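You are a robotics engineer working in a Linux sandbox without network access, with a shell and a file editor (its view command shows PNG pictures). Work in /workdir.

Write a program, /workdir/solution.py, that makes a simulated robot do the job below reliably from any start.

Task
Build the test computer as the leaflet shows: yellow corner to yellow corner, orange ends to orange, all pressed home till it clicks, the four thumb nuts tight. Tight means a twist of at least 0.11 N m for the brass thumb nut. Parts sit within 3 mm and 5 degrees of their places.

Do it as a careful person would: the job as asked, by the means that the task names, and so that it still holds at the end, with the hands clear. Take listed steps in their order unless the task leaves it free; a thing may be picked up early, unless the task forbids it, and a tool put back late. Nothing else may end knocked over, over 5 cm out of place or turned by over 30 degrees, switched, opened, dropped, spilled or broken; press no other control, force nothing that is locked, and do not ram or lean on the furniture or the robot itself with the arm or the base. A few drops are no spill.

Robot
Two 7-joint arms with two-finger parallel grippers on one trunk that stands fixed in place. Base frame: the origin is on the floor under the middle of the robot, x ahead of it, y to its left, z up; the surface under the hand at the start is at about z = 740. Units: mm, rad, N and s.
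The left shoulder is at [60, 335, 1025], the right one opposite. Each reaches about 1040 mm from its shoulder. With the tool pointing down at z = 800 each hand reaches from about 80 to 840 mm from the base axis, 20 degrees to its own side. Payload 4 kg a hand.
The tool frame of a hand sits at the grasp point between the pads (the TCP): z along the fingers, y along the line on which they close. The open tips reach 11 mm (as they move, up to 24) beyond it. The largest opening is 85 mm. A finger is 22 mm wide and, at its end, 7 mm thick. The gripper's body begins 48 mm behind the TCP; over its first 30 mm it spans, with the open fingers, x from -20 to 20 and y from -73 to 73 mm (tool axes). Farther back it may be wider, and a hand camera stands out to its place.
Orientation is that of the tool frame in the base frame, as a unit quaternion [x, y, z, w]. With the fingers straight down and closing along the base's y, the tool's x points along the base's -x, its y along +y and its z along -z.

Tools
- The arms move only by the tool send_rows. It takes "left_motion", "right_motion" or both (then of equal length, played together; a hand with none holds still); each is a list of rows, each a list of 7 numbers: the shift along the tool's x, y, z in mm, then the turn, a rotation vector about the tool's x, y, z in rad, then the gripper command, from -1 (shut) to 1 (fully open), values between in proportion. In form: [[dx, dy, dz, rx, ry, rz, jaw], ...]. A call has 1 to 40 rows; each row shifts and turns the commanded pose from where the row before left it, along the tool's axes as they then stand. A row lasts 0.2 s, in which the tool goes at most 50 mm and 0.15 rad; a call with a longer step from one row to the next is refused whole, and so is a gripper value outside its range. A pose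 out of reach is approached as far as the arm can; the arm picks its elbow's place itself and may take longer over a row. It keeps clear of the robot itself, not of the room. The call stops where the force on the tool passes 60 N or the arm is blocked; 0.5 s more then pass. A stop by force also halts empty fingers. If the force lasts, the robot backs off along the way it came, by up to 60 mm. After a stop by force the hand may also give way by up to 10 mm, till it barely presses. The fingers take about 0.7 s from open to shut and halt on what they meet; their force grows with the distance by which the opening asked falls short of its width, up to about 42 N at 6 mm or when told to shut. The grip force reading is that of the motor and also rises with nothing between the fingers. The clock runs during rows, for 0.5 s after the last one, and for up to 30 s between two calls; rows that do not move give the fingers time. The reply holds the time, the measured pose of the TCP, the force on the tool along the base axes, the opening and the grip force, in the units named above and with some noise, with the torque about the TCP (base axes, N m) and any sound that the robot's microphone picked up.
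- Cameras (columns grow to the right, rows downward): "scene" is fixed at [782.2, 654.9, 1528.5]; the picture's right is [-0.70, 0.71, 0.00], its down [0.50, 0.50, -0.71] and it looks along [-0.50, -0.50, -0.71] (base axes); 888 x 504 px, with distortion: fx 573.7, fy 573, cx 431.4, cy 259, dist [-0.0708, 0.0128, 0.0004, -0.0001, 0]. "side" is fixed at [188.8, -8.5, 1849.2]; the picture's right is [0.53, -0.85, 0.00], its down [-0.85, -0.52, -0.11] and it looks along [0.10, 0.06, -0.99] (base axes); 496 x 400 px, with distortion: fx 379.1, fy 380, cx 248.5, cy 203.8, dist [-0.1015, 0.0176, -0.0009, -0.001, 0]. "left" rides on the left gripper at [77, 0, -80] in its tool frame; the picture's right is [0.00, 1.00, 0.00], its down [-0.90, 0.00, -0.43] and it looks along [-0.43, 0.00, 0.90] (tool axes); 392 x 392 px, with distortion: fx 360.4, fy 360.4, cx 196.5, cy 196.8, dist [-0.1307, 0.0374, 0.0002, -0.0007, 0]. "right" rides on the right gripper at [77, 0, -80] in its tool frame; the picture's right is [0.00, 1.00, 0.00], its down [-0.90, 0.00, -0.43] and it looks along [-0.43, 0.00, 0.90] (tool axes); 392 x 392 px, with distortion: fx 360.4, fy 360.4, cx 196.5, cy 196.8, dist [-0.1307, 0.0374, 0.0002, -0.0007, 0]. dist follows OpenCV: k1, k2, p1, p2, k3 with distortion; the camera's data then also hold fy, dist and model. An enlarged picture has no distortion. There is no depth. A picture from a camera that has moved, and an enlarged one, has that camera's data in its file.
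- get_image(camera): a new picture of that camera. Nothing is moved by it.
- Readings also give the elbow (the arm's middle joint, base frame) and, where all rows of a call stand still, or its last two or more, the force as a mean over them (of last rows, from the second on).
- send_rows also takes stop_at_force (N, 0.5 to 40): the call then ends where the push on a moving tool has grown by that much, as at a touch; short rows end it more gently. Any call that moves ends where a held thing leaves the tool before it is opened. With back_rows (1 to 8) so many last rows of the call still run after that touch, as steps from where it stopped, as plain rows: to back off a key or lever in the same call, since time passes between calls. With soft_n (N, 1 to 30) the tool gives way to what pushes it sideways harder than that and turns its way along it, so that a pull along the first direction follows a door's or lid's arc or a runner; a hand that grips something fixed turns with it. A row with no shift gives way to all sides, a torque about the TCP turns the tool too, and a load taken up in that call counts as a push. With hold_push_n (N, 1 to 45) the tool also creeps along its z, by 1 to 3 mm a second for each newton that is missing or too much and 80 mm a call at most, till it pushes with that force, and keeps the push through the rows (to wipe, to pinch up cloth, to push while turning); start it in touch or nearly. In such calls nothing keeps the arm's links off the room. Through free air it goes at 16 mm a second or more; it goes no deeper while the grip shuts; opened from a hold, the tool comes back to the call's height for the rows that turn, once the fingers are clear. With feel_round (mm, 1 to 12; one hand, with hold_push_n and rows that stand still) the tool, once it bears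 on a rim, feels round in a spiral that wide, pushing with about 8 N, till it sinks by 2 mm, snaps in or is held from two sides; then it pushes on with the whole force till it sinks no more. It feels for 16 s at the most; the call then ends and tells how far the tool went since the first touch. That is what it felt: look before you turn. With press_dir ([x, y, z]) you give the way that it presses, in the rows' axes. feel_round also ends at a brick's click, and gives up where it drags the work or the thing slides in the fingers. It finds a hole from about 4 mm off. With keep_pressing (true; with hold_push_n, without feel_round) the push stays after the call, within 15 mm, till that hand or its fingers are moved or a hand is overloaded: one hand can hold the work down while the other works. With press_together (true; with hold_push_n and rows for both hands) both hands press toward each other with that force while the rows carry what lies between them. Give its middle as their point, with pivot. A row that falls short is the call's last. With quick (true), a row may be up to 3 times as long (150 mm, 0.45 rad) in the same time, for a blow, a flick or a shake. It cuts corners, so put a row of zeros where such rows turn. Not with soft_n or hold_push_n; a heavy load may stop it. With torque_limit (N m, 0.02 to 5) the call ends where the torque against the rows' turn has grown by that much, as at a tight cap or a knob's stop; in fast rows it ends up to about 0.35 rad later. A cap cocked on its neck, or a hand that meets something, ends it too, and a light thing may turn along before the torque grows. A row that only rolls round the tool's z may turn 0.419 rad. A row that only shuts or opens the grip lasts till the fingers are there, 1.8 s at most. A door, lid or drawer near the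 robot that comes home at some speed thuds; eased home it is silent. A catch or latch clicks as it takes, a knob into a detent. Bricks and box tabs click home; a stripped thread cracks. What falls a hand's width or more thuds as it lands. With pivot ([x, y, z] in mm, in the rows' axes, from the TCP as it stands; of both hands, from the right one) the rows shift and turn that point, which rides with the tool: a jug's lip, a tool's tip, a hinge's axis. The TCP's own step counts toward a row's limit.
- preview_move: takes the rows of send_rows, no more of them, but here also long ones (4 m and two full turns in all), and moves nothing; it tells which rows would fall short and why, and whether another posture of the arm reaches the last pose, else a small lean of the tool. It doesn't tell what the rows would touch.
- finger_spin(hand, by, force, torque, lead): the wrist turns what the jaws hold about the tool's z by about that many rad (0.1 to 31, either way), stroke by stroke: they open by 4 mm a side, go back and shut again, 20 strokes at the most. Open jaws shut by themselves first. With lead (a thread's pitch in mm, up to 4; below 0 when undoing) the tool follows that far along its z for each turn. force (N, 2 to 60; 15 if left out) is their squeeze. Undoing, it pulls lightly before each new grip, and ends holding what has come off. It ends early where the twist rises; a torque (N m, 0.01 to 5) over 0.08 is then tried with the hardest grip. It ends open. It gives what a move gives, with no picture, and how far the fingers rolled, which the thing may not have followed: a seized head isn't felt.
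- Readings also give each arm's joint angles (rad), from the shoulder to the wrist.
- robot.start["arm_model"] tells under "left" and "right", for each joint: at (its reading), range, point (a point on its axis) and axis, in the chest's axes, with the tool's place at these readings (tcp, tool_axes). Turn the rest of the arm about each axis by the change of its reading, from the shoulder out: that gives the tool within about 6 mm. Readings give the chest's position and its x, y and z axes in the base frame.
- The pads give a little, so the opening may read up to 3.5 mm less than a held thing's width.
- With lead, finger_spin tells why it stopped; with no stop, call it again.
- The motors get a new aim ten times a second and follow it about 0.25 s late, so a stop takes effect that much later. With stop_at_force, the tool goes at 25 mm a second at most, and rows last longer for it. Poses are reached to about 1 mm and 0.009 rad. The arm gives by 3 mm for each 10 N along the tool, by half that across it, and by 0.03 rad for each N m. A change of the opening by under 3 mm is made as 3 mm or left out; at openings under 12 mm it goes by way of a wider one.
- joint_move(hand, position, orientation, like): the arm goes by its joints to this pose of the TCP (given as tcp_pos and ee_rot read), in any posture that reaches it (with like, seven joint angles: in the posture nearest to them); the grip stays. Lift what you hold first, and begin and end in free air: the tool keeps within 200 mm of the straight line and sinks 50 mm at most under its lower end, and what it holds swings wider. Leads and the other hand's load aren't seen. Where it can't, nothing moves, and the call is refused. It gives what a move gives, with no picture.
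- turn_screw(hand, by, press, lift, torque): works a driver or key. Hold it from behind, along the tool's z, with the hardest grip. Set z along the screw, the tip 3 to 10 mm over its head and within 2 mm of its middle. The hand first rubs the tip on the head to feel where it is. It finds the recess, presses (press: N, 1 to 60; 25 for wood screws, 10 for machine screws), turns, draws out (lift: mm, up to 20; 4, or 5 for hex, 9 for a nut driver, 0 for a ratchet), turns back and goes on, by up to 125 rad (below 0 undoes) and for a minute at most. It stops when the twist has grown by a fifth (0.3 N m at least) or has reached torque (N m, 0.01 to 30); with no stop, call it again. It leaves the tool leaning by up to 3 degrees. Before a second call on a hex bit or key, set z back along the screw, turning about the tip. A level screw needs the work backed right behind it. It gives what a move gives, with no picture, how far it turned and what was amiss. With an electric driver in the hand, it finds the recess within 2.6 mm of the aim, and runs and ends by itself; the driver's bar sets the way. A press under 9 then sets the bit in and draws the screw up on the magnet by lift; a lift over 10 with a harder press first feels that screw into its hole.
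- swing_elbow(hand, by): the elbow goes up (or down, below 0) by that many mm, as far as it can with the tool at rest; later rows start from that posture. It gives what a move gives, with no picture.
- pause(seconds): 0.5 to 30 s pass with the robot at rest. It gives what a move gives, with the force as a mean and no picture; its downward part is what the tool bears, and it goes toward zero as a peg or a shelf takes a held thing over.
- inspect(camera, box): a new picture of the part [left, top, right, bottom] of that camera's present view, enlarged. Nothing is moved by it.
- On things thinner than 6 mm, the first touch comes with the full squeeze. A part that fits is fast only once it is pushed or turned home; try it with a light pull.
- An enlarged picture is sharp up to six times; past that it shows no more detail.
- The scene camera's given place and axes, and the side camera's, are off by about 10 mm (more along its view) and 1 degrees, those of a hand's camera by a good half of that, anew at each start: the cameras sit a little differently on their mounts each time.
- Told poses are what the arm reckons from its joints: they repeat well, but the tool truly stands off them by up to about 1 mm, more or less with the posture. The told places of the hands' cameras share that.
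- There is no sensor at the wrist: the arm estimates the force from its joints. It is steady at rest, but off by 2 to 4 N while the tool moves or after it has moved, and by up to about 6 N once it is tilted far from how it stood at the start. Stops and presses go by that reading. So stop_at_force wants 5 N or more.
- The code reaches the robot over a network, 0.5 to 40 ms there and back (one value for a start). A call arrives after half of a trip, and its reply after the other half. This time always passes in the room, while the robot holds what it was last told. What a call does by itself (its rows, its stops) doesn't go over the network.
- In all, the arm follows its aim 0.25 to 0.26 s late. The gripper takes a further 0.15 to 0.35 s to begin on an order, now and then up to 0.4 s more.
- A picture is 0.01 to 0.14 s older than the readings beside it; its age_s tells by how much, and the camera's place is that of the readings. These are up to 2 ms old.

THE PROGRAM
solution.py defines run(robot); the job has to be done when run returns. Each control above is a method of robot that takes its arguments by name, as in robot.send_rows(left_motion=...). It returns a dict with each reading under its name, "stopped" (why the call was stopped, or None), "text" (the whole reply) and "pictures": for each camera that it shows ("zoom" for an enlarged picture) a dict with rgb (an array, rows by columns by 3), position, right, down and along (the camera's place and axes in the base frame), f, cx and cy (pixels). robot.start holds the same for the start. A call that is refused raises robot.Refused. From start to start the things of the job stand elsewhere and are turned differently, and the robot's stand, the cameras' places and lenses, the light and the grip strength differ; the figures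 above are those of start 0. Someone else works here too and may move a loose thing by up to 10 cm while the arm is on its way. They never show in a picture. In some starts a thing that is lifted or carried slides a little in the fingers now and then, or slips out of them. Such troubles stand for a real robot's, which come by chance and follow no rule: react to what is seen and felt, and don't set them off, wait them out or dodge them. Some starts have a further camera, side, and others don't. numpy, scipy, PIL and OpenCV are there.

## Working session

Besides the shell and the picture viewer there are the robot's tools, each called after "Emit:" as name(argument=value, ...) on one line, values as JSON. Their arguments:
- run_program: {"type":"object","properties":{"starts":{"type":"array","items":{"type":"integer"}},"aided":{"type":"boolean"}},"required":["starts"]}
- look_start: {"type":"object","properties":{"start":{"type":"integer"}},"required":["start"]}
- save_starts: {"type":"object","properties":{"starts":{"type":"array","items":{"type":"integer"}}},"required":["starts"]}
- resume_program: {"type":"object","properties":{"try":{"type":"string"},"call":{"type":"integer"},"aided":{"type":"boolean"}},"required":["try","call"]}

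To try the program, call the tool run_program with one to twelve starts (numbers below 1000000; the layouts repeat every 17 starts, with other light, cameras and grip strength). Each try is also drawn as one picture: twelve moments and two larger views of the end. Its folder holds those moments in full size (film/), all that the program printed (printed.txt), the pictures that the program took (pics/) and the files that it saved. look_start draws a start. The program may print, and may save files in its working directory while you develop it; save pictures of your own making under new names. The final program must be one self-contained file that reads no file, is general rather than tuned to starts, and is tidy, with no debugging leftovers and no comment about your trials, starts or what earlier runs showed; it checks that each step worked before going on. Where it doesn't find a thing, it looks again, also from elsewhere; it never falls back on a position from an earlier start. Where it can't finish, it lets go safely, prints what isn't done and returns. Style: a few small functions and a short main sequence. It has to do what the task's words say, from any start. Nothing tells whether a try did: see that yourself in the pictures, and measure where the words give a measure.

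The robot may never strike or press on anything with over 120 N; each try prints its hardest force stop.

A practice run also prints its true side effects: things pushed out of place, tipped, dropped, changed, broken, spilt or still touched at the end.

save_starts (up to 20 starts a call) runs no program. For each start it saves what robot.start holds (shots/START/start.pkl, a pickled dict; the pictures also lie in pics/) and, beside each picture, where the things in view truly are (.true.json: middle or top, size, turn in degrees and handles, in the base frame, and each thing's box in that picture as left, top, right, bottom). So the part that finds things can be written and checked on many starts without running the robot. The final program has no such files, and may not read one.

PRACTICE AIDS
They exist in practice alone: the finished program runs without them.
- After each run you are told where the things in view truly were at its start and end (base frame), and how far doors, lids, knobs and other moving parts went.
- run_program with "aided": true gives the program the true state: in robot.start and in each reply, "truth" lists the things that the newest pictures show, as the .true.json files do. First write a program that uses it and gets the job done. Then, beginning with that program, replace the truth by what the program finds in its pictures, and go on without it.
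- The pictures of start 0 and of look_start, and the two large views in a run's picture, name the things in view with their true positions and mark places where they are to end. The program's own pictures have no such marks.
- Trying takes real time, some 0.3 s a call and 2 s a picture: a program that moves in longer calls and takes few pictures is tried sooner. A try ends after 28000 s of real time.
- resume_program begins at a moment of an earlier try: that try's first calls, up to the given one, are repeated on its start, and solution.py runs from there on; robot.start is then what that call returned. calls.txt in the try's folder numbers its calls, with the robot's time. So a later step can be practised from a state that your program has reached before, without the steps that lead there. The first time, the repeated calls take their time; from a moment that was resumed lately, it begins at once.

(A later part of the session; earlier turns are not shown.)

```bash
cd /workdir; cat w/src/e_bench.py w/src/f_find.py
```

```text
# ---------------------------------------------------------------- the bench and the ways across it

BRUSH = 1.2  # by how much a fingertip may brush the mat or the table


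class Bench:
    """What is known so far: the frame of the seated board, the parts and the hands."""

    def __init__(self, robot):
        self.link = Link(robot)
        self.hands = [Hand(self.link, side) for side in ("left", "right")]
        self.parts, self.frame = kit_parts(), None
        self.leaflet = LEAFLET_STRIP, shift(200, 0, TABLE) @ turn("y", -66)
        self.board, self.active = self.parts[0], None

    def other(self, hand):
        return self.hands[hand is self.hands[0]]

    def things(self, *without):
        """Solids with their poses: the furnishings and the parts that lie or sit somewhere."""
        known = [(TRUNK, SAME)] + [(p.solid, p.pose) for p in self.parts if p.pose is not None and p not in without]
        if self.frame is None:
            return known + [(UNSEEN, SAME)]
        fixed = (PLATE, SAME), (HOLDERS, SAME), (FLOORING, shift(z=-BRUSH)), (FURNITURE, SAME), self.leaflet
        return known + [(solid, self.frame @ T) for solid, T in fixed]

    def carried(self, *without):
        return [(solid, hand.tool() @ T) for hand in self.hands for solid, T in hand.load(hand.part not in without)]

    def obstacles(self, *without):
        return np.vstack([solid.at(T) for solid, T in self.things(*without)])

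    def goals(self, part):
        return [(self.board.pose if self.board.seated else self.frame) @ part.seat @ turn("z", degrees) for degrees in part.turns]

    def goal(self, part, near):
        return min(self.goals(part), key=lambda goal: apart(goal, near)[1])

    def screens(self, hand, point, radius, *without):
        """The pieces of known things that may hide a ball round the point from the hand's camera."""
        eye, near = (hand.tool() @ hand.mount)[:3, 3], []
        for solid, T in self.things(*without) + self.carried(*without):
            start, end = carry(inv(T), [eye, point])
            line = np.linspace(start, end, 12)[:, None]
            away = np.linalg.norm(np.maximum(np.abs(line - solid.pieces[:, :3]) - solid.pieces[:, 3:6], 0), axis=2)
            close = (away < np.linspace(10, radius + 10, 12)[:, None]).any(0)
            if close.any() and solid not in (FLOORING, FURNITURE, UNSEEN, WRIST, *without):
                near.append((Solid(solid.pieces[close]), T))
        return near

    def look(self, hand, point, radius, *without):
        return hand.look(point, radius, self.screens(hand, point, radius * 1.4, *without))


def clearance(T, obstacles, load):
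    return min(gaps(solid.at(T @ place), obstacles)[0] - 6 * (solid is WRIST) for solid, place in load)


def room(hand, T, obstacles, load, q=None, own=3):
    """The least gap round the load and the arm with the tool at T; below zero if out of reach."""
    gap = clearance(T, obstacles, load)
    if gap > -1:
        q = hand.arm.solve(T) if q is None else q
        gap = -99 if q is None else min(gap, gaps(hand.arm.limbs(q), obstacles[own:])[0] - 10)
    return gap


def line(A, B, step=15):
    v = untwist(inv(A) @ B)
    return [A @ twist(v * s) for s in np.linspace(0, 1, int(max(np.linalg.norm(v[:3]), 150 * np.linalg.norm(v[3:])) / step) + 2)[1:]]


def route(bench, hand, T):
    """Tool poses that lead to T, up and over whatever is in between; None if there is no such way."""
    start, load, q, obstacles = hand.tool(), hand.load(), hand.read("joint angles"), bench.obstacles()
    other, ends = bench.other(hand).boxes(), ((start, q), (T, hand.arm.solve(T)))
    tight = [min(room(hand, P, obstacles, load, angles), 10) - 1 for P, angles in ends]
    parted = min(25, *(room(hand, P, other, load, angles, 0) - 1 for P, angles in ends))

    def free(P, angles, need=None):
        need = need or min(20, *(gap + max(apart(P, end)[0] - 15, 0) / 8 for gap, end in zip(tight, (start, T))))
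        return room(hand, P, obstacles, load, angles) > need and room(hand, P, other, load, angles, 0) > parted

    for level in min(start[2, 3], T[2, 3]) + np.arange(0, 360, 20):
        A, B = (hand.arm.raised(P, max(level - P[2, 3], 0)) for P in (start, T))
        qa, qb = q if level <= start[2, 3] else hand.arm.solve(A), hand.arm.solve(B)
        if qa is not None and qb is not None:
            across = hand.arm.sweep(A, qa, B, qb)
            plumb = [(P, qa, min(tight[0], 2.5)) for P in line(start, A)] + [(P, qb, min(tight[1], 2.5)) for P in line(B, T)]
            if all(free(*step) for step in across + plumb):
                return [A, *(P for P, _ in across), T]
    return None


def park(bench, hand):
    if apart(hand.tool(), hand.resting_place())[0] > 20:
        hand.cross(route(bench, hand, hand.resting_place()) or [])


def travel(bench, hand, T):
    """Bring the tool to T through free air, with the other arm out of the way unless it holds something."""
    if hand.arm.solve(T) is None:
        raise Trouble(f"out of the {hand.side} arm's reach")
    bench.active = hand
    if not bench.other(hand).part:
        park(bench, bench.other(hand))
    if room(hand, T, bench.other(hand).boxes(), hand.load(), own=0) < 2:
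        raise Trouble("the other arm is in the way")
    for _ in range(3):
        way = route(bench, hand, T)
        if way is None:
            raise Trouble(f"no free way for the {hand.side} arm")
        hand.cross(way)
        distance, angle = apart(hand.tool(), T)
        if distance < 3 and angle < 2:
            return
    raise Trouble(f"the {hand.side} arm did not arrive")


# ---------------------------------------------------------------- finding things

SEEN, RECOGNISED = 0.28, 0.36
STATIONS = [(x, y, MAT) for x in (-110, 130) for y in (-330, -110, 110, 330)]
Clue = collections.namedtuple("Clue", "area colour spot rise")


def fit_mount(hand):
    """How the camera sits on the gripper, from the look of the open fingers; with the score of that fit."""
    views = [hand.look(carry(hand.tool(), (4, side * 45, -6)), 26) for side in (-1, 1)]
    for view in views:
        view.pose = SAME
    found = [inv(MOUNT) @ PAD_AXES]
    for depth, reach, cell in ((24, 12, 0.8), (4, 2, 0.4)):
        found = search(OPEN_PADS, [shift(z=d) @ found[0] for d in np.linspace(-depth, depth, 25)], views, (reach, reach, 0), cell, 3)
    T, score = max((fit(OPEN_PADS, T, views, 1, (10, 10, 10, 2, 2, 2), 0.001, 16) for T in found), key=lambda found: found[1])
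    return PAD_AXES @ inv(T), score


def calibrate(hand):
    """Roll the hand till its fingers stand out from what is behind them, and learn the camera's place."""
    q, fits = hand.read("joint angles"), []
    hand.follow([], rest=3)
    for roll in np.sign(q[6]) * np.array([1.6, 0.6, -0.4, -1.4, -2.4]):
        fits.append(fit_mount(hand))
        if fits[-1][1] > 0.44:
            break
        hand.follow([hand.arm.forward(np.r_[q[:6], roll])[0]], rest=3)
    hand.mount, score = max(fits, key=lambda found: found[1])
    if score < SEEN:
        raise Trouble(f"the {hand.side} camera does not show its fingers")


def visit(bench, point, distance, bearings, slants, without):
    """Take a camera to a free viewpoint with the point in sight; gives that hand and the bearing it looks toward."""
    obstacles, options = bench.obstacles(), []
    for hand, (rank, degrees), bearing in itertools.product(bench.hands, enumerate(slants), bearings):
        T = viewpoint(point, distance, bearing, degrees)
        q = None if hand.part else hand.arm.solve(T)
        if q is not None:
            options.append((rank + np.abs(q - hand.read("joint angles")).max() + (hand is not bench.active), hand, bearing, T, q))
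    holders = [(solid, hand.tool() @ P) for hand in bench.hands if hand.part for solid, P in hand.load(False)]
    screens = [(solid, inv(P)) for solid, P in bench.things(*without) + holders if solid not in (UNSEEN, FLOORING, *without)]
    for _, hand, bearing, T, q in sorted(options, key=lambda option: option[0]):
        eye = (T @ hand.mount)[:3, 3]
        hidden = any(solid.hides(*carry(back, [[point + 12 * unit(eye - point)], [eye]]), 2)[0] for solid, back in screens)
        if not hidden and room(hand, T, obstacles, bare(0, 85), q) > 12:
            with contextlib.suppress(Trouble):
                travel(bench, hand, T)
                hand.opening = 85
                hand.follow([], rest=1 + 4 * (hand.read("width") < 80))
                return hand, bearing
    return None, None


def survey(bench, point, radius, count, *without, slants=(35, 45, 25, 12), bearings=ROUND):
    """Views of a ball round the point from up to count different sides."""
    views = []
    for _ in range(count):
        hand, bearing = visit(bench, point, min(230 + radius, 380), bearings, slants, without)
        if hand is None:
            break
        views.append(bench.look(hand, point, radius, *without))
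        bearings = [other for other in bearings if abs((other - bearing + 180) % 360 - 180) > 59]
    return views


def refit(bench, hand, solid, T, loose, reach=1.5, without=(), axes=SAME, focus=None):
    """Look at a solid that is within reach mm of T; gives its fitted pose and the score of the fit."""
    point, radius = focus or (carry(T, solid.middle), solid.radius + reach + 3)
    view = bench.look(hand, point, radius, *without)
    if axes is SAME and slant(view.pose) > 55:
        axes = view.pose
    if reach > 2:
        T = search(solid, [T], [view], (reach, reach, 0), max(reach / 8, 0.4), axes=axes)[0]
    return fit(solid, T, [view], min(reach, 2), loose, axes=axes)


def find_kit(bench):
    """Spot the mat with its holders in a whole picture, then measure the plate from close by."""
    tiles = [shift(x, y, 740 - TABLE) @ turn("z", a) for x in range(240, 720, 70) for y in range(-560, 500, 70) for a in range(-24, 25, 4)]
    for camera, first in sorted(bench.link.robot.start["pictures"].items(), key=lambda item: item[0] != "scene"):
        picture = bench.link.robot.inspect(camera=camera, box=[0, 0, *first["rgb"].shape[1::-1]])["pictures"]["zoom"]
        pose = shift(*picture["position"])
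        pose[:3, :3] = np.c_[picture["right"], picture["down"], picture["along"]]
        bench.frame = T = search(KIT, tiles, [View(picture, pose, cast(picture["rgb"]))], (40, 40, 0), 10)[0]
        views = survey(bench, carry(T, (10, -12, -14)), 200, 3, PLATE, HOLDERS)
        for solid, span, cell in ((KIT, 4, 6), (PLATE, 1, 2.5)) if views else ():
            poses = [T @ shift(4 * cell * x, 4 * cell * y, 2 * cell * z) @ turn("z", cell * k / 3)
                     for x in range(-span, span + 1) for y in range(-span, span + 1) for z in (-1, 0, 1) for k in range(-2, 3)]
            T = search(solid, poses, views, (2 * cell, 2 * cell, 0), cell)[0]
        bench.frame, score = fit(PLATE, T, views, 4, (20, 20, 20, 0.001, 0.001, 5), 0.5, 20)
        if score > 0.42:
            return
    raise Trouble("the test frame was not found")


def find_leaflet(bench):
    """Narrow the strip behind the mat, which the hands keep out of, down to where the leaflet stands."""
    views = [view for y in (-190, 190) for view in survey(bench, carry(bench.frame, (200, y, TABLE)), 200, 1, LEAFLET_STRIP)]
    guesses = [bench.frame @ shift(235, y, TABLE) @ turn("z", a) @ turn("y", -slope)
               for y in range(-150, 151, 30) for a in range(-10, 11, 2) for slope in range(40, 71, 5)]
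    if len(views) == 2:
        T, score = fit(LEAFLET, search(LEAFLET, guesses, views, (40, 16, 0), 4)[0], views, 6, (20, 20, 3, 1, 5, 5), 0.5, 20)
        if score > 0.45:
            bench.leaflet = LEAFLET_STAND, inv(bench.frame) @ T @ turn("y", -6)


def confirm(bench, part):
    """Look closely whether the part is where it is thought to be; if not, it counts as lost."""
    solid, score = part.solid, 0
    views = survey(bench, carry(part.pose, solid.middle), solid.radius + 12, 2, part)
    if views:
        guesses = [search(solid, [part.pose @ turn("z", degrees + off) for off in (-3, 0, 3)], views, (5, 5, 0), solid.radius / 50 + 0.3)[0]
                   for degrees in range(0, 360 // len(part.turns), 90)]
        T, score = max((fit(solid, guess, views, 1.5, (5, 5, 0.2, 3, 3, 5), 0.6) for guess in guesses),
                       key=lambda found: found[1] * colouring(solid, found[0], views))
    if score > RECOGNISED:
        part.pose = T
    else:
        part.lose()


def clues(bench, view, own, parts):
    """Patches of the parts' colours that no known thing accounts for, the largest first."""
    open_ground = (FLOORING, HOLDERS, BOARD, PLATE) if bench.board.seated else (FLOORING, HOLDERS)
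    view.screens = [(solid, T) for solid, T in bench.things() + own if solid not in (WRIST, *open_ground)]
    floor, eye, found = bench.frame[2, 3] + TABLE + 5, view.pose[:3, 3], []
    scale = view.f * np.cos(np.radians(slant(view.pose))) / (eye[2] - floor)
    for colour in {colour for part in parts for colour in part.solid.painted} - {"pale"}:
        mask = (view.mask(colour) & (view.mask("grey") | (colour != "black"))).astype(np.uint8)
        spots = view.on_level(np.c_[columns, rows], floor)
        mask[rows, columns] = view.shows(spots, 4) & (carry(inv(bench.frame), spots)[:, 0] > TABLE_EDGE + 1)
        mask = cv2.morphologyEx(mask, cv2.MORPH_OPEN, np.ones((int(2.5 * scale) + 1,) * 2, np.uint8))
        _, _, stats, centres = cv2.connectedComponentsWithStats(mask)
        for area, centre in zip(stats[1:, 4] / scale ** 2, centres[1:]):
            spot = view.on_level(centre, bench.frame[2, 3] + 4)
            if not (bench.board.seated and np.all(np.abs(carry(inv(bench.frame), spot)[:2]) < (95, 105))):
                spot = view.on_level(centre, floor)
            found.append(Clue(area, colour, spot, (eye - spot) / (eye - spot)[2]))
    return sorted(found, key=lambda clue: -clue.area)


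def suspects(parts, clue, least):
    """One missing part of each kind that could show as this clue, with at least that share of its colour in sight."""
    return list({part.solid: part for part in reversed(parts) if part.pose is None and clue.colour in part.solid.painted
                 and least < clue.area / np.sort(np.ptp(part.solid.paint(clue.colour), axis=0))[1:].prod() < 3}.values())


def examine(bench, parts, clue):
    radius = max(part.solid.radius for part in parts)
    views = survey(bench, clue.spot + clue.rise * radius / 2, 12 + 1.6 * radius, 3)
    if len(views) > 1:
        T, score, part = max(((*recognise(part, views, clue), part) for part in parts), key=lambda found: found[1])
        if score > (SEEN if part.large else RECOGNISED):
            part.pose = T


def locate(bench, parts):
    """Search the bench for the missing parts: first where they last were, and each round from other sides."""
    for least, slants, bearings in ((0.25, (8, 20, 32), ROUND), (0.15, (30, 20, 40), ROUND[:6]), (0.1, (30, 20, 40), ROUND[6:])):
        places, tried = [carry(bench.frame, station) for station in STATIONS], []
        hints = [np.r_[carry(part.last, part.solid.middle)[:2], places[0][2]] for part in parts if part.pose is None and part.last is not None]
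        place = None
        while (hints or places) and any(part.pose is None for part in parts):
            place = hints.pop() if hints else places.pop(np.argmin([np.linalg.norm(other - (other if place is None else place)) for other in places]))
            for view in survey(bench, place, 200, 1, BOARD, PLATE, HOLDERS, slants=slants, bearings=bearings):
                own = bench.carried()
                while fresh := [clue for clue in clues(bench, view, own, parts) if suspects(parts, clue, least)
                                and all(np.linalg.norm(clue.spot - other.spot) > 12 for other in tried)]:
                    tried.append(fresh[0])
                    examine(bench, suspects(parts, fresh[0], least), fresh[0])


def take_stock(bench):
    """Find all the parts, the tall ones first, so that the hands keep clear of them."""
    for part in bench.parts:
        part.pose = None if part.home is None else bench.frame @ part.home
    for large in (True, False):
        group = [part for part in bench.parts if part.large == large]
        for part in group:
            if part.pose is not None:
                confirm(bench, part)
        locate(bench, group)
```

```bash
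cd /workdir; cat w/src/g_plan.py w/src/h_skills.py w/src/z_main.py
```

```text
# ---------------------------------------------------------------- choosing grips

Move = collections.namedtuple("Move", "cost hand grip place opening goal release")
Way = collections.namedtuple("Way", "cost moves ready")


def access(T, moves, width, obstacles):
    """For each shift of the tool from T: what the tightness round a thing of that width costs, and the best opening."""
    def gap(solid, place=SAME):
        return gaps(solid.at(T @ place), obstacles, moves @ T[:3, :3].T)

    behind = np.minimum(gap(WRIST), gap(WRIST, shift(z=-45))) - 6
    openings = np.minimum(width + np.array([14, 9, 5]), 85)
    spare = np.array([np.minimum(behind, gap(fingers(width, opening))) if behind.max() > 0.5 else behind for opening in openings])
    costs = np.where(spare > 0.5, 2 / np.maximum(spare, 0.5) + 12 / (openings - width)[:, None], np.inf)
    hidden = gap(SIGHT, shift(z=-15) @ SIGHT_PLACE) < 0
    return costs.min(0) + 3 * hidden + max(slant(T @ SIGHT_PLACE) - 45, 0) / 15, openings[costs.argmin(0)]


def reachable(hand, T, obstacles):
    """The joint angles at T, if the arm can also rise from there and back off."""
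    q = hand.arm.solve(T)
    if q is not None and gaps(hand.arm.limbs(q), obstacles[3:]) > 12:
        if all(hand.arm.solve(P) is not None for P in (hand.arm.raised(T, 40), T @ shift(z=-50))):
            return q
    return None


def steady_attitudes(solid):
    """Those of the solid's square attitudes in which it stays put on a flat top."""
    weights = solid.pieces[:, 3:6].prod(1)
    for R in (SAME, turn("x", 90), turn("x", -90), turn("y", 90), turn("y", -90)):
        corners = carry(R, solid.corners - weights @ solid.pieces[:, :3] / weights.sum())
        feet = corners[corners[:, 2] < corners[:, 2].min() + 1]
        if min(*-feet[:, :2].min(0), *feet[:, :2].max(0)) > -0.2 * feet[0, 2]:
            yield R


def cheapest(options, count):
    return min(itertools.islice(options, count), key=lambda option: option.cost, default=None)


class Planner:
    """Ways to bring one part to its place: at once, after laying it down anew, or by passing it to the other hand."""

    def __init__(self, bench, part, *extra):
        self.bench, self.part, self.goals = bench, part, bench.goals(part)
        self.obstacles, self.known = np.vstack([bench.obstacles(part), *extra]), {}

    def access(self, pose, grip):
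        key = grip, pose.tobytes()
            self.known[key] = access(pose @ grip.pose, grip.shifts[0], grip.width, self.obstacles)

    def moves(self, start, goals, care=20):
        """Moves with one grip from start to one of the goals, the less leaning ones first."""
        options = [(grip.cost + (lean / 40) ** 2 + (slant(goal @ grip.pose) / care) ** 2, grip, goal)
                   for grip in self.part.grips if (lean := slant(start @ grip.pose)) < 66 for goal in goals if slant(goal @ grip.pose) < 71]
        for cost, grip, goal in sorted(options, key=lambda option: option[0]):
            if not len(grip.shifts[0]) or np.isinf(self.access(start, grip)[0]).all():
                continue
            (taking, openings), (leaving, releases) = self.access(start, grip), self.access(goal, grip)
            costs = cost + grip.shifts[1] + taking + leaving
            k = costs.argmin()
            place = grip.pose @ shift(*grip.shifts[0][k])
            for hand in self.bench.hands if np.isfinite(costs[k]) else ():
                postures = [reachable(hand, pose @ place, self.obstacles) for pose in (start, goal)]
                if all(q is not None for q in postures):
                    swing = np.abs(np.diff([hand.read("joint angles"), *postures], axis=0)).max(1).sum()
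                    yield Move(costs[k] + swing / 6, hand, grip, place, openings[k], goal, releases[k])

    def rests(self, like):
        """Poses on free parts of the mat, steady or in the attitude of the given pose."""
        solid, frame = self.part.solid, self.bench.frame
        clutter = np.vstack([other.at(T) for other, T in self.bench.things(self.part) if other is not FLOORING])
        spots = np.array(list(itertools.product(range(-120, 140, 20), range(-380, 380, 20), [MAT]))) @ frame[:3, :3].T
        free = gaps(Solid([box(2 * solid.radius + 20, 2 * solid.radius + 20, (0, 60))]).at(frame), clutter, spots)
        free += 40 * (free > 0) - np.linalg.norm(frame[:3, 3] + spots - like[:3, 3], axis=1) / 20
        for _ in range(4):
            spot = spots[free.argmax()]
            free[np.linalg.norm(spots - spot, axis=1) < 130] -= 99
            for yaw, R in itertools.product(range(0, 360, 45), [shift(*-like[:3, 3]) @ like, *steady_attitudes(solid)]):
                T = turn("z", yaw) @ R @ shift(*-solid.middle)
                yield shift(*frame[:3, 3] + spot) @ shift(z=0.5 - carry(T, solid.corners)[:, 2].min()) @ T

    def lay_downs(self, start):
        return filter(None, (cheapest(self.moves(start, [rest], 40), 4) for rest in self.rests(start)))

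    def meeting(self, *moves):
        """A pose of the part in which both hands reach their grips with their arms clear of each other; or None."""
        poses = shift(450, 0, 1000) @ attitudes(360)[::5] @ shift(*-self.part.solid.middle)
        strain = sum((((poses @ move.place @ shift(z=-310))[:, :3, 3] - move.hand.arm.shoulder - (330, 0, 150)) ** 2).sum(1) for move in moves)
        for pose in poses[np.argsort(strain)[:100]]:
            if all(clearance(pose @ move.place, self.obstacles, bare(0, 85)) > 15 for move in moves):
                postures = [reachable(move.hand, pose @ move.place, self.obstacles) for move in moves]
                if all(q is not None for q in postures) and gaps(*(move.hand.arm.limbs(q) for move, q in zip(moves, postures))) > 30:
                    return pose
        return None

    def directly(self, start):
        return (Way(move.cost, [move], True) for move in self.moves(start, self.goals))

    def by_regrip(self, start):
        for first in self.lay_downs(start):
            if then := cheapest(self.directly(first.goal), 4):
                yield Way(first.cost + then.cost, [first], False)

    def by_handover(self, start):
        for first, goal in itertools.product(itertools.islice(self.moves(start, [start], 90), 40), self.goals[:2]):
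            release = min(first.grip.width + 12, 85)
            giver = np.vstack([solid.at(goal @ first.place @ shift(z=-back)) for solid, _ in bare(first.grip.width, release) for back in (0, 25, 50)])
            giver[:, 3:6] += 2.5
            second = cheapest((move for move in Planner(self.bench, self.part, giver).moves(goal, [goal]) if move.hand is not first.hand), 4)
            meeting = second and self.meeting(first, second)
            if meeting is not None:
                yield Way(first.cost + second.cost, [first._replace(goal=meeting, release=release), second], True)

    def by_trial(self, start):
        """Lay the part down more upright or more in the open; the fingers may turn it as they close."""
        middle = shift(*carry(start, self.part.solid.middle))
        for degrees in (0, -15, 15, -30, 30):
            skew = inv(start) @ middle @ turn("z", degrees) @ inv(middle) @ start
            for move in self.lay_downs(start @ skew):
                yield Way(move.cost + 60 + abs(degrees) - 10 * move.goal[2, 2], [move._replace(place=skew @ move.place, goal=move.goal @ inv(skew))], False)

    def plan(self):
        """The moves to make next, and whether they end over the part's place."""
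        ways = []
        for options, count, enough in ((self.directly, 24, 26), (self.by_regrip, 12, 45), (self.by_handover, 6, 80), (self.by_trial, 24, np.inf)):
            ways += itertools.islice(options(self.part.pose), count)
            if ways and cheapest(ways, None).cost < enough:
                return cheapest(ways, None)[1:]
        raise Trouble(f"no way was found to get hold of the {self.part.name}")


# ---------------------------------------------------------------- taking hold and letting go

RESTING, FIXED, IN_HAND = (5, 5, 0.05, 1, 1, 5), (1, 1, 0.1, 0.1, 0.1, 0.2), (2, 0.5, 0.05, 1, 2, 0.5)


def approach(bench, hand, T, opening):
    hand.set_jaws(min(opening, hand.opening))
    travel(bench, hand, T)
    hand.set_jaws(opening)


def withdraw(hand, opening):
    """Open the fingers and back off along them; a held part stays where it is."""
    part, tool, hand.part = hand.part, hand.tool(), None
    if part:
        part.pose = tool @ hand.held
    hand.set_jaws(opening)
    hand.follow([tool @ shift(z=-12)], stride=6, rest=0)
    hand.follow([tool @ shift(z=-50)], stride=20, rest=2)


def grasp(bench, part, move):
    """Close the hand on the part after a last look at it."""
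    hand, grip = move.hand, move.grip
    approach(bench, hand, part.pose @ move.place @ shift(z=-50), move.opening)
    pose, score = refit(bench, hand, part.solid, part.pose, RESTING, 5, [part], hand.tool() if bench.other(hand).part else SAME)
    if score < SEEN:
        grip.cost += 1
        raise Trouble(f"the {part.name} is not where it was")
    T = pose @ move.place
    for side in (0, 0.7, -0.7):
        hand.settle(T @ shift(y=side, z=-36))
        blocked = hand.feel(T @ shift(y=side), 9, 3) and apart(hand.tool(), T)[0] > 2
        if not blocked:
            hand.set_jaws(0)
            break
    if blocked or not -4 < hand.read("width") - grip.width < 3:
        grip.cost += 4
        withdraw(hand, move.opening)
        raise Trouble(f"the fingers missed the {part.name}")
    hand.part, hand.move, hand.held = part, move, inv(move.place)
    hand.held[[0, 2], 3] += (inv(hand.tool()) @ T)[[0, 2], 3]


def take(bench, part, move):
    grasp(bench, part, move)
    part.lose()
    hand, T = move.hand, move.hand.tool()
    if hand.feel(shift(z=part.travel + 4) @ T, 25, 3):
        withdraw(hand, move.opening)
        part.seated = apart(part.last, bench.goal(part, part.last))[0] < 2
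        raise Trouble(f"the {part.name} is fast")
    hand.follow([shift(z=part.travel + 40) @ T], stride=24)


def hand_over(bench, first, second):
    giver, part = first.hand, first.hand.part
    travel(bench, giver, first.goal @ inv(giver.held))
    giver.follow([])
    check_hold(bench, giver, True)
    part.pose = giver.tool() @ giver.held
    try:
        grasp(bench, part, second)
        withdraw(giver, first.release)
    finally:
        part.pose = None


def set_down(bench, hand, pose, opening):
    part, T = hand.part, pose @ inv(hand.held)
    travel(bench, hand, shift(z=25) @ T)
    hand.feel(T, 7, 3)
    withdraw(hand, opening)
    part.lose()


def put_away(bench, hand):
    """Lay the held part back where it was taken, or else on a free part of the mat."""
    planner = Planner(bench, hand.part)
    for pose in itertools.chain([shift(z=1) @ hand.part.last], planner.rests(hand.part.last)):
        T = pose @ inv(hand.held)
        (cost,), (opening,) = access(T, np.zeros((1, 3)), hand.move.grip.width, planner.obstacles)
        if hand.part and np.isfinite(cost) and reachable(hand, T, planner.obstacles) is not None:
            with contextlib.suppress(Trouble):
                return set_down(bench, hand, pose, opening)


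def check_hold(bench, hand, doubt):
    """Measure how the part sits in the fingers; where that is in doubt, with the other camera as well."""
    part, tool = hand.part, hand.tool()
    solid, was = part.solid, tool @ hand.held
    T, score = refit(bench, hand, solid, was, IN_HAND, 2, [part], tool)
    distance, angle = apart(was @ shift(*solid.middle), T @ shift(*solid.middle))
    if doubt or score < SEEN or distance > 1.5 or angle > 3:
        point, radius, pinch = carry(was, solid.middle), solid.radius + 15, tool @ shift(z=tip_reach(hand.move.grip.width) - 5)
        views = [bench.look(hand, point, radius, part), *survey(bench, point, radius, 2, part, slants=(70, 55, 85, 40))]
        slips = [pinch @ turn("y", degrees) @ inv(pinch) @ was for degrees in range(-40, 41, 2)]
        guesses = [T, *search(solid, slips, views, (10, 1, 14), solid.radius / 50 + 0.4, 4, tool)]
        T, score = max((fit(solid, guess, views, 1.5, (5, 0.3, 5, 1, 10, 1), 0.3, axes=tool) for guess in guesses), key=lambda found: found[1])
        if score < SEEN:
            raise Trouble(f"the {part.name} cannot be made out in the fingers")
    hand.held = inv(tool) @ T


# ---------------------------------------------------------------- fitting and pressing home

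PUSH, NUT_REST = 30, 4.7


def aim(bench, hand, doubt):
    """Hover over the held part's place and find that place anew; gives the part's pose there."""
    part, goal = hand.part, bench.goal(hand.part, hand.move.goal)
    for rise, unsure in ((70, True), (0, False))[not doubt:]:
        travel(bench, hand, shift(z=part.travel + 18 + rise) @ goal @ inv(hand.held))
        hand.follow([])
        check_hold(bench, hand, unsure)
    if part.solid is NUT:
        T, score = refit(bench, hand, STUD, goal, (2, 2, 0.05, 0.1, 0.1, 0.1), 2.5, [bench.board, PLATE])
        return T if score > SEEN else goal
    if part is not bench.board:
        T, score = refit(bench, hand, BOARD, bench.board.pose, FIXED, 1.5, [bench.board], focus=(goal[:3, 3], 60))
        if score > SEEN:
            return T @ inv(bench.board.pose) @ goal
    return goal


def place(bench, hand, doubt):
    """Bring the held part into its place and let go of it; tells whether it clicked."""
    part, clicks = hand.part, bench.link.clicks
    goal = aim(bench, hand, doubt)
    T, rest = goal @ inv(hand.held), NUT_REST * (part.solid is NUT)
    travel(bench, hand, shift(z=part.travel + 14) @ T)
    hand.settle(shift(z=part.travel + 2.5) @ T)
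    hand.feel(shift(z=rest - 7) @ T, 7)
    if part.presses:
        hand.send([np.zeros(6)] * 2, hold_push_n=PUSH, feel_round=2.5, press_dir=list(-hand.tool()[2, :3]))
    clicked, height = bench.link.clicks > clicks, hand.tool()[2, 3] - T[2, 3] - rest
    if not clicked and abs(height) > (max(2.5, part.travel - 3) if part.presses else 2.2):
        hand.follow([shift(z=part.travel + 18) @ T], stride=8)
        raise Trouble(f"the {part.name} stays {height:.1f} mm off its seat")
    withdraw(hand, hand.move.release)
    part.pose = shift(z=rest) @ goal
    return clicked


def press(bench, part):
    """Press the part home with the fingertips, till it clicks."""
    obstacles, clicks = bench.obstacles(part), bench.link.clicks
    poses = [(hand, part.pose @ place, width) for hand in bench.hands for place, width in part.presses]
    free = [(hand, T, width) for hand, T, width in poses if room(hand, T, obstacles, bare(width, width)) > 1]
    if not free:
        raise Trouble(f"no room to press the {part.name}")
    hand, T, width = min(free, key=lambda way: np.abs(way[0].arm.solve(way[1]) - way[0].read("joint angles")).max())
    approach(bench, hand, shift(z=part.travel + 20) @ T, width)
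    for force in (PUSH, PUSH + 10):
        hand.settle(shift(z=part.travel + 2) @ T)
        hand.feel(shift(z=-force) @ T, force, (part.travel + force + 3) / 39)
        if bench.link.clicks > clicks:
            break
    hand.follow([shift(z=part.travel + 30) @ T], stride=12)
    if bench.link.clicks == clicks:
        raise Trouble(f"the {part.name} did not click")


def check_seat(bench, part):
    goal = part.pose
    confirm(bench, part)
    if part.pose is None or np.any(np.array(apart(part.pose, goal)) > (2, 3)):
        raise Trouble(f"the {part.name} is not in its place")


# ---------------------------------------------------------------- tightening

def free_swing(hand, pose, obstacles):
    """The longest run of upright grips that the hand can roll through clockwise round a nut."""
    poses = [pose @ turn("z", -a) @ shift(z=9.7 + tip_reach(16)) @ DOWN for a in range(0, 360, 8)]
    free = [room(hand, T, obstacles, bare(14, 24)) > 2 for T in poses]
    runs = [[T for _, T in run] for ok, run in itertools.groupby(zip(free * 2, poses * 2), key=lambda pair: pair[0]) if ok]
    return max(runs, key=len, default=[])[:30]


def run_down(hand, stroke, total):
    """Roll a nut on in strokes, with a grip so light that it slips once the nut bears."""
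    n, rows = int(stroke / 0.41) + 1, []
    for opening, sign in ((13.5, 1), (24, -1)):
        rows += [[0, 0, 0, 0, 0, sign * stroke / n * (i > 0), opening / 42.5 - 1] for i in range(n + 1)]
    strokes, batch = int(total / stroke) + 1, 40 // len(rows)
    for done in range(0, strokes, batch):
        if hand.link.act("send_rows", **{f"{hand.side}_motion": rows * min(batch, strokes - done)})["stopped"]:
            raise Trouble("the hand was stopped while it turned a nut")


def tighten(bench, nut):
    seat = shift(*nut.pose[:2, 3], bench.goals(nut)[0][2, 3])
    hand, swing = max(((hand, free_swing(hand, seat, bench.obstacles(nut))) for hand in bench.hands),
                      key=lambda way: len(way[1]) + 4 * (way[0] is bench.active))
    if len(swing) < 4:
        raise Trouble("no room to turn the nut")
    approach(bench, hand, shift(z=30) @ swing[0], 24)
    pose, score = refit(bench, hand, NUT, nut.pose, (2, 2, 0.05, 0.1, 0.1, 0.1), 3, [nut])
    if score < SEEN:
        raise Trouble("the nut is not on its stud")
    start, stroke = shift(*(pose - seat)[:2, 3]) @ swing[0], np.radians(8 * (len(swing) - 1))
    for total in (44, 8, 8, 16):
        hand.settle(start)
        run_down(hand, stroke, total)
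        hand.settle(start)
        tight = "twist" in str(bench.link.act("finger_spin", hand=hand.side, by=min(stroke, 1.2), force=20, torque=0.16, lead=0.7)["stopped"])
        if tight:
            break
    withdraw(hand, 25)
    if not tight:
        raise Trouble("the nut does not come tight")
    nut.pose = seat


# ---------------------------------------------------------------- the job

def holder(bench):
    return next((hand for hand in bench.hands if hand.part), None)


def fetch(bench, part):
    """Get the part into a hand, with a grip that suits its place."""
    for _ in range(4):
        locate(bench, [part])
        if part.pose is None:
            raise Trouble(f"the {part.name} was not found")
        moves, ready = Planner(bench, part).plan()
        take(bench, part, moves[0])
        if len(moves) > 1:
            hand_over(bench, *moves)
        if ready:
            return
        set_down(bench, moves[0].hand, moves[0].goal, moves[0].release)
    raise Trouble(f"the {part.name} does not come to lie well")


def mount(bench, part, doubt):
    if not holder(bench):
        fetch(bench, part)
    clicked = place(bench, holder(bench), doubt)
    if part.solid is NUT:
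        tighten(bench, part)
    elif not part.presses:
        check_seat(bench, part)
    elif not clicked:
        press(bench, part)
    part.seated = True


def build_in(bench, part):
    """Mount a part; after a mishap look again and start over, with a fresh grip every third time."""
    for attempt in range(1, 9):
        try:
            mount(bench, part, doubt=holder(bench) is not None)
        except Trouble as trouble:
            print(f"Attempt {attempt}: {trouble}.")
        if part.seated:
            return
        if holder(bench) and attempt % 3 == 0:
            holder(bench).move.grip.cost += 4
            put_away(bench, holder(bench))
        part.lose()
    raise Trouble(f"the {part.name} could not be mounted")


def run(robot):
    bench = Bench(robot)
    try:
        for hand in bench.hands:
            calibrate(hand)
        find_kit(bench)
        find_leaflet(bench)
        take_stock(bench)
        for part in bench.parts:
            build_in(bench, part)
        print("The computer is built.")
    except Trouble as trouble:
        print(f"Stopped: {trouble}. Not mounted: {', '.join(part.name for part in bench.parts if not part.seated)}.")
        if holder(bench):
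            put_away(bench, holder(bench))
    for hand in bench.hands:
        with contextlib.suppress(Trouble):
            park(bench, hand)
```

```bash
cd /workdir; cat w/dev.py w/build.sh w/ed.py w/lg.sh w/rw.sh; ls runs | tail -30
```

```text
import pickle, time, os, sys, glob, traceback, resource
SKIP_TIGHT, STOP_AT, ONLY, CHECKPOINTS = False, 99, None, True
LOG, RAW, META = open('log.txt', 'w'), open('raw.txt', 'w'), open('meta.pkl', 'wb')
DEG = np.array([1, 1, 1, 57.2958, 57.2958, 57.2958])
CALLS, CLOCK, STATE = [0], [0.0], {}
def note(*a):
    with np.printoptions(precision=1, suppress=True, linewidth=220):
        print('[%d %.0f c%.0f]' % (CALLS[0], CLOCK[0], time.process_time()), *[round(float(x), 2) if isinstance(x, (float, np.floating)) else x for x in a], file=LOG, flush=True)
def dv(T): return untwist(T) * DEG
def record(**k): pickle.dump(k, META); META.flush()
START = int(os.getcwd().split('start')[-1].split('_')[0]) if 'start' in os.getcwd() else 0
class Spy:
    def __init__(self, robot, start=None):
        self._r, self.start, self.Refused = robot, start or robot.start, robot.Refused
    def __getattr__(self, name):
        f = getattr(self._r, name)
        def call(**k):
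            CALLS[0] += 1
            r = f(**k)
            CLOCK[0] = r.get('time_s', CLOCK[0])
            if name not in ('inspect', 'get_image'):
                side = k.get('hand') or ('left' if 'left_motion' in k else 'right')
                opts = {a: b for a, b in k.items() if 'motion' not in a}
                rows = k.get(side + '_motion', ())
                extra = [l for l in r['text'].split('\n') if l.strip() and not l.startswith(('left_', 'right_', 'time_s', 'chest'))]
                print('[%d %.1f]' % (CALLS[0], CLOCK[0]), name, side[0], len(rows), opts or '', r[side + '_tcp_pos'], 'F', r[side + '_ft_force'], 'M', r[side + '_torque'], 'w', r[side + '_width'], r[side + '_grip_force'], 'q', r[side + '_joint angles'], *extra, file=RAW, flush=True)
                if r.get('heard'): note('    heard', r['heard'])
                if r['stopped'] and 'stop_at_force' not in k and 'feel_round' not in k and name != 'finger_spin': note('    STOPPED', name, r['stopped'])
                if 'feel_round' in k: note('    feel_round', r[side + '_tcp_pos'], r[side + '_ft_force'], *[e[:400] for e in extra])
            return r
        return call
def checkpoint(bench, label=''):
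    if not CHECKPOINTS: return
    st = dict(label=label, start=bench.link.robot.start, frame=bench.frame, leaflet=(sname(bench.leaflet[0]), bench.leaflet[1]), active=bench.active and bench.active.side,
              parts=[{k: v for k, v in vars(p).items() if k in ('pose', 'seated', 'last')} for p in bench.parts],
              hands=[dict(mount=h.mount, opening=h.opening, white=h.white) for h in bench.hands])
    st['start'] = {k: ({c: {a: (b if a != 'rgb' else np.broadcast_to(np.uint8([[[100, 100, 100]]]), b.shape[:2] + (3,))[:, :, :]) for a, b in p.items()} for c, p in v.items() if c != 'x'} if k == 'pictures' else v) for k, v in st['start'].items()}
    bench.link.act('pause', seconds=0.5)
    st['calls'], st['time'] = CALLS[0], bench.link.readings['time_s']
    import gzip; pickle.dump(st, gzip.open('state_%d_%.2f.pkl' % (CALLS[0], st['time']), 'wb'))
    note('CHECKPOINT', label, 'call', CALLS[0], 'MB', resource.getrusage(0).ru_maxrss // 1000)
_Bench = Bench
def Bench(robot):
    import gzip
    t = robot.start['time_s']
    STATE['resumed'] = t >= 1
    if t < 1:
        STATE['bench'] = _Bench(Spy(robot)); return STATE['bench']
    found = sorted(glob.glob('/workdir/runs/*_start%d/state_*.pkl' % START) + glob.glob('/workdir/runs/*_start%d_*/state_*.pkl' % START), key=lambda f: (round(abs(float(f.split('_')[-1][:-4]) - t), 1), -os.path.getmtime(f)))
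    st = pickle.load(gzip.open(found[0], 'rb'))
    note('resumed', found[0], t)
    bench = STATE['bench'] = _Bench(Spy(robot, st['start']))
    bench.link.readings, bench.frame, CALLS[0] = robot.start, st['frame'], st['calls']
    for p, d in zip(bench.parts, st['parts']): vars(p).update(d)
    for h, d in zip(bench.hands, st['hands']): vars(h).update(d)
    bench.leaflet = globals()[st['leaflet'][0]], st['leaflet'][1]
    bench.active = next((h for h in bench.hands if h.side == st['active']), None)
    return bench
def sname(solid): return next((k for k, v in globals().items() if v is solid and k.isupper()), '?')
def kit(T):
    f = STATE['bench'].frame
    return T if f is None else inv(f) @ T
def brief(T): return '%s tilt %.0f' % (np.round(kit(T)[:3, 3], 1), np.degrees(np.arccos(np.clip(T[2, 2], -1, 1))))
def wrap(name, owner=None):
    def deco(g):
        f = getattr(owner, name) if owner else globals()[name]
        h = lambda *a, **k: g(f, *a, **k)
        setattr(owner, name, h) if owner else globals().__setitem__(name, h)
    return deco
def caller(n=3):
    return sys._getframe(n).f_code.co_name
@wrap('look', Hand)
def _(f, hand, point, radius, screens=()):
    v = f(hand, point, radius, screens); v.call = CALLS[0]; STATE['view'] = v
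    record(view=v.call, pose=v.pose, tool=v.tool, white=hand.white, side=hand.side, screens=[(s.pieces, T) for s, T in screens], point=point, radius=radius, width=float(hand.read('width')))
    return v
def draw(label, solid, T, views, score=0, **more):
    record(label='%d_%s' % (CALLS[0], label), solid=sname(solid), T=T, views=[getattr(v, 'call', None) for v in views], score=score, **more)
@wrap('__init__', Trouble)
def _(f, self, *a):
    f(self, *a); note('  TROUBLE', caller(), *a)
@wrap('refit')
def _(f, bench, hand, solid, T, loose, reach=1.5, without=(), axes=SAME, focus=None):
    P, sc = f(bench, hand, solid, T, loose, reach, without, axes, focus)
    m = carry(P, solid.middle) - carry(T, solid.middle)
    note('  refit', caller(), sname(solid), 'moved', m @ axes[:3, :3], dv(P @ inv(T))[3:] @ axes[:3, :3], 'score', sc)
    draw(caller() + '_' + sname(solid), solid, P, [STATE['view']], sc, T0=T)
    return P, sc
@wrap('survey')
def _(f, *a, **k):
    STATE['views'] = v = f(*a, **k)
    if len(v) < a[3]: note('  survey', caller(), 'got', len(v), 'of', a[3])
    return v
@wrap('fit_mount')
def _(f, hand):
    M, sc = f(hand); note('mount', hand.side, dv(inv(MOUNT) @ M), sc); return M, sc
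@wrap('calibrate')
def _(f, hand):
    if not STATE['resumed']: f(hand)
@wrap('find_kit')
def _(f, bench):
    if not STATE['resumed']:
        f(bench); note('kit', dv(bench.frame)); draw('kit', PLATE, bench.frame, STATE['views'])
@wrap('find_leaflet')
def _(f, bench):
    if not STATE['resumed']:
        f(bench); T = bench.leaflet[1]; note('leaflet', sname(bench.leaflet[0]), T[:3, 3], Rotation.from_matrix(T[:3, :3]).as_euler('ZYX', True), STATE['fits'][-1][1])
@wrap('take_stock')
def _(f, bench):
    if not STATE['resumed']:
        f(bench); note('STOCK', [p.name for p in bench.parts if p.pose is None])
        record(stock=[p.pose for p in bench.parts], frame=bench.frame, leaflet=(sname(bench.leaflet[0]), bench.leaflet[1]))
@wrap('fit')
def _(f, solid, T, views, *a, **k):
    r = f(solid, T, views, *a, **k); STATE.setdefault('fits', []).append(r); STATE['fits'] = STATE['fits'][-5:]; STATE['fitviews'] = views; return r
@wrap('confirm')
def _(f, bench, part):
    T = part.pose; STATE['fits'] = []; f(bench, part)
    P, sc = max(STATE['fits'], key=lambda r: r[1], default=(T, 0))
    note('confirm', part.name, 'LOST' if part.pose is None else dv(inv(T) @ part.pose), sc)
    draw('confirm_' + sname(part.solid), part.solid, P if part.pose is None else part.pose, STATE['views'], sc, T0=T)
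@wrap('recognise')
def _(f, part, views, clue):
    T, sc = f(part, views, clue)
    note('  recognise', part.name, clue.colour, '%.0f' % clue.area, np.round(carry(inv(STATE['bench'].frame), clue.spot)[:2]), len(views), 'views', sc, brief(T), 'mid', carry(T, part.solid.middle))
    draw('recognise_' + sname(part.solid), part.solid, T, views, sc, clue=tuple(clue))
    return T, sc
def smove(m): return '%s cost %.1f w %.0f open %.0f/%.0f slant at goal %.0f' % (m.hand.side, m.cost, m.grip.width, m.opening, m.release, slant(m.goal @ m.place))
@wrap('plan', Planner)
def _(f, self):
    moves, ready = f(self)
    note('  plan', self.part.name, brief(self.part.pose), 'ready' if ready else 'DETOUR', 'slant %.0f' % slant(self.part.pose @ moves[0].place), *map(smove, moves))
    return moves, ready
@wrap('feel', Hand)
def _(f, hand, T, force, stride=1.2):
    r = f(hand, T, force, stride)
    if r or caller() not in ('grasp', 'take'): note('    feel', caller(), force, r, 'short by', (hand.tool() - T)[:3, 3], 'F', hand.read('ft_force'))
    return r
@wrap('check_hold')
def _(f, bench, hand, doubt):
    was = hand.held; STATE['fits'] = []
    try: f(bench, hand, doubt)
    finally:
        if len(STATE['fits']) > 1:
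            P, sc = max(STATE['fits'][-5:], key=lambda r: r[1]); m = hand.part.solid.middle if hand.part else np.zeros(3)
            note('  side check', len(STATE['fitviews']), 'views', sc, carry(hand.held, m) - carry(was, m), dv(hand.held @ inv(was))[3:])
            if hand.part: draw('side_' + sname(hand.part.solid), hand.part.solid, P, STATE['fitviews'], sc)
@wrap('grasp')
def _(f, bench, part, move):
    f(bench, part, move); note('  grasped', part.name, 'width', float(move.hand.read('width')), 'of', move.grip.width)
@wrap('place')
def _(f, bench, hand, doubt):
    r = f(bench, hand, doubt); note('  placed, clicked', r); return r
@wrap('withdraw')
def _(f, hand, opening):
    if hand.part: note('  release', hand.part.name, brief(hand.tool() @ hand.held), 'F', hand.read('ft_force'), 'w', float(hand.read('width')))
    f(hand, opening)
@wrap('tighten')
def _(f, bench, nut):
    if not SKIP_TIGHT: f(bench, nut); note('  tight')
@wrap('build_in')
def _(f, bench, part):
    k = bench.parts.index(part)
    if part.seated or (ONLY and k not in ONLY): return
    checkpoint(bench, 'before %d %s' % (k, part.name))
    if k >= STOP_AT: raise SystemExit
    f(bench, part)
@wrap('run')
def _(f, robot):
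    try: f(robot)
    except SystemExit: pass
    except Exception: note(traceback.format_exc()); print('CRASH', traceback.format_exc()[-300:])
    note('END MB', resource.getrusage(0).ru_maxrss // 1000)
#!/bin/bash
# build.sh [flags as python] -> solution.py = src + dev (+ flags);  build.sh final -> src only
cd /workdir
if [ "$1" = final ]; then cat w/src/*.py > solution.py; else { cat w/src/*.py w/dev.py; for a in "$@"; do if [ -f "$a" ]; then cat "$a"; else echo "$a"; fi; done; } > solution.py; fi
python3 -m py_compile solution.py
def sub(p,*pairs):
    p='/workdir/w/src/'+p if '/' not in p else p; s=open(p).read()
    for a,b in pairs:
        assert s.count(a)>=1,(p,a); s=s.replace(a,b)
    open(p,'w').write(s)
def redef(p,name,new):
    import re
    p='/workdir/w/src/'+p; s=open(p).read()
    m=re.search(r'^( *)(def|class) %s\b'%name,s,re.M); ind=m.group(1)
    e=re.search(r'\n\n+(?=%s\S)'%(' {0,%d}'%len(ind)),s[m.start():])
    end=m.start()+e.start()+1 if e else len(s)
    open(p,'w').write(s[:m.start()]+new+s[end:])
#!/bin/bash
# lg.sh [n]: log of newest run(s)
n=$(ls /workdir/runs | tail -1 | cut -c1-3)
for d in /workdir/runs/${n}_*; do echo "== $d"; cat $d/log.txt; done
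#!/bin/bash
# rw.sh [grep-pattern] : compact raw log of newest run
n=$(ls /workdir/runs | tail -1)
grep -E "${1:-.}" /workdir/runs/${2:-$n}/raw.txt | sed -E 's/q \[[^]]*\]//; s/(left|right) joints allow[^]]*\]//; s/the commanded pose now.*got//; s/the force on the tool changed by as much as was asked;/FORCE/; s/send_rows //' | cut -c1-${W:-260}
015_start13
016_start13
017_start13
018_start13
019_start13
020_start13
021_start13
022_start0
022_start1
022_start12
022_start15
022_start16
022_start2
022_start3
022_start4
022_start5
022_start7
022_start8
022_start9
023_start18
023_start23
023_start27
024_start17
024_start19
024_start20
024_start21
024_start22
024_start24
024_start25
025_start27
```

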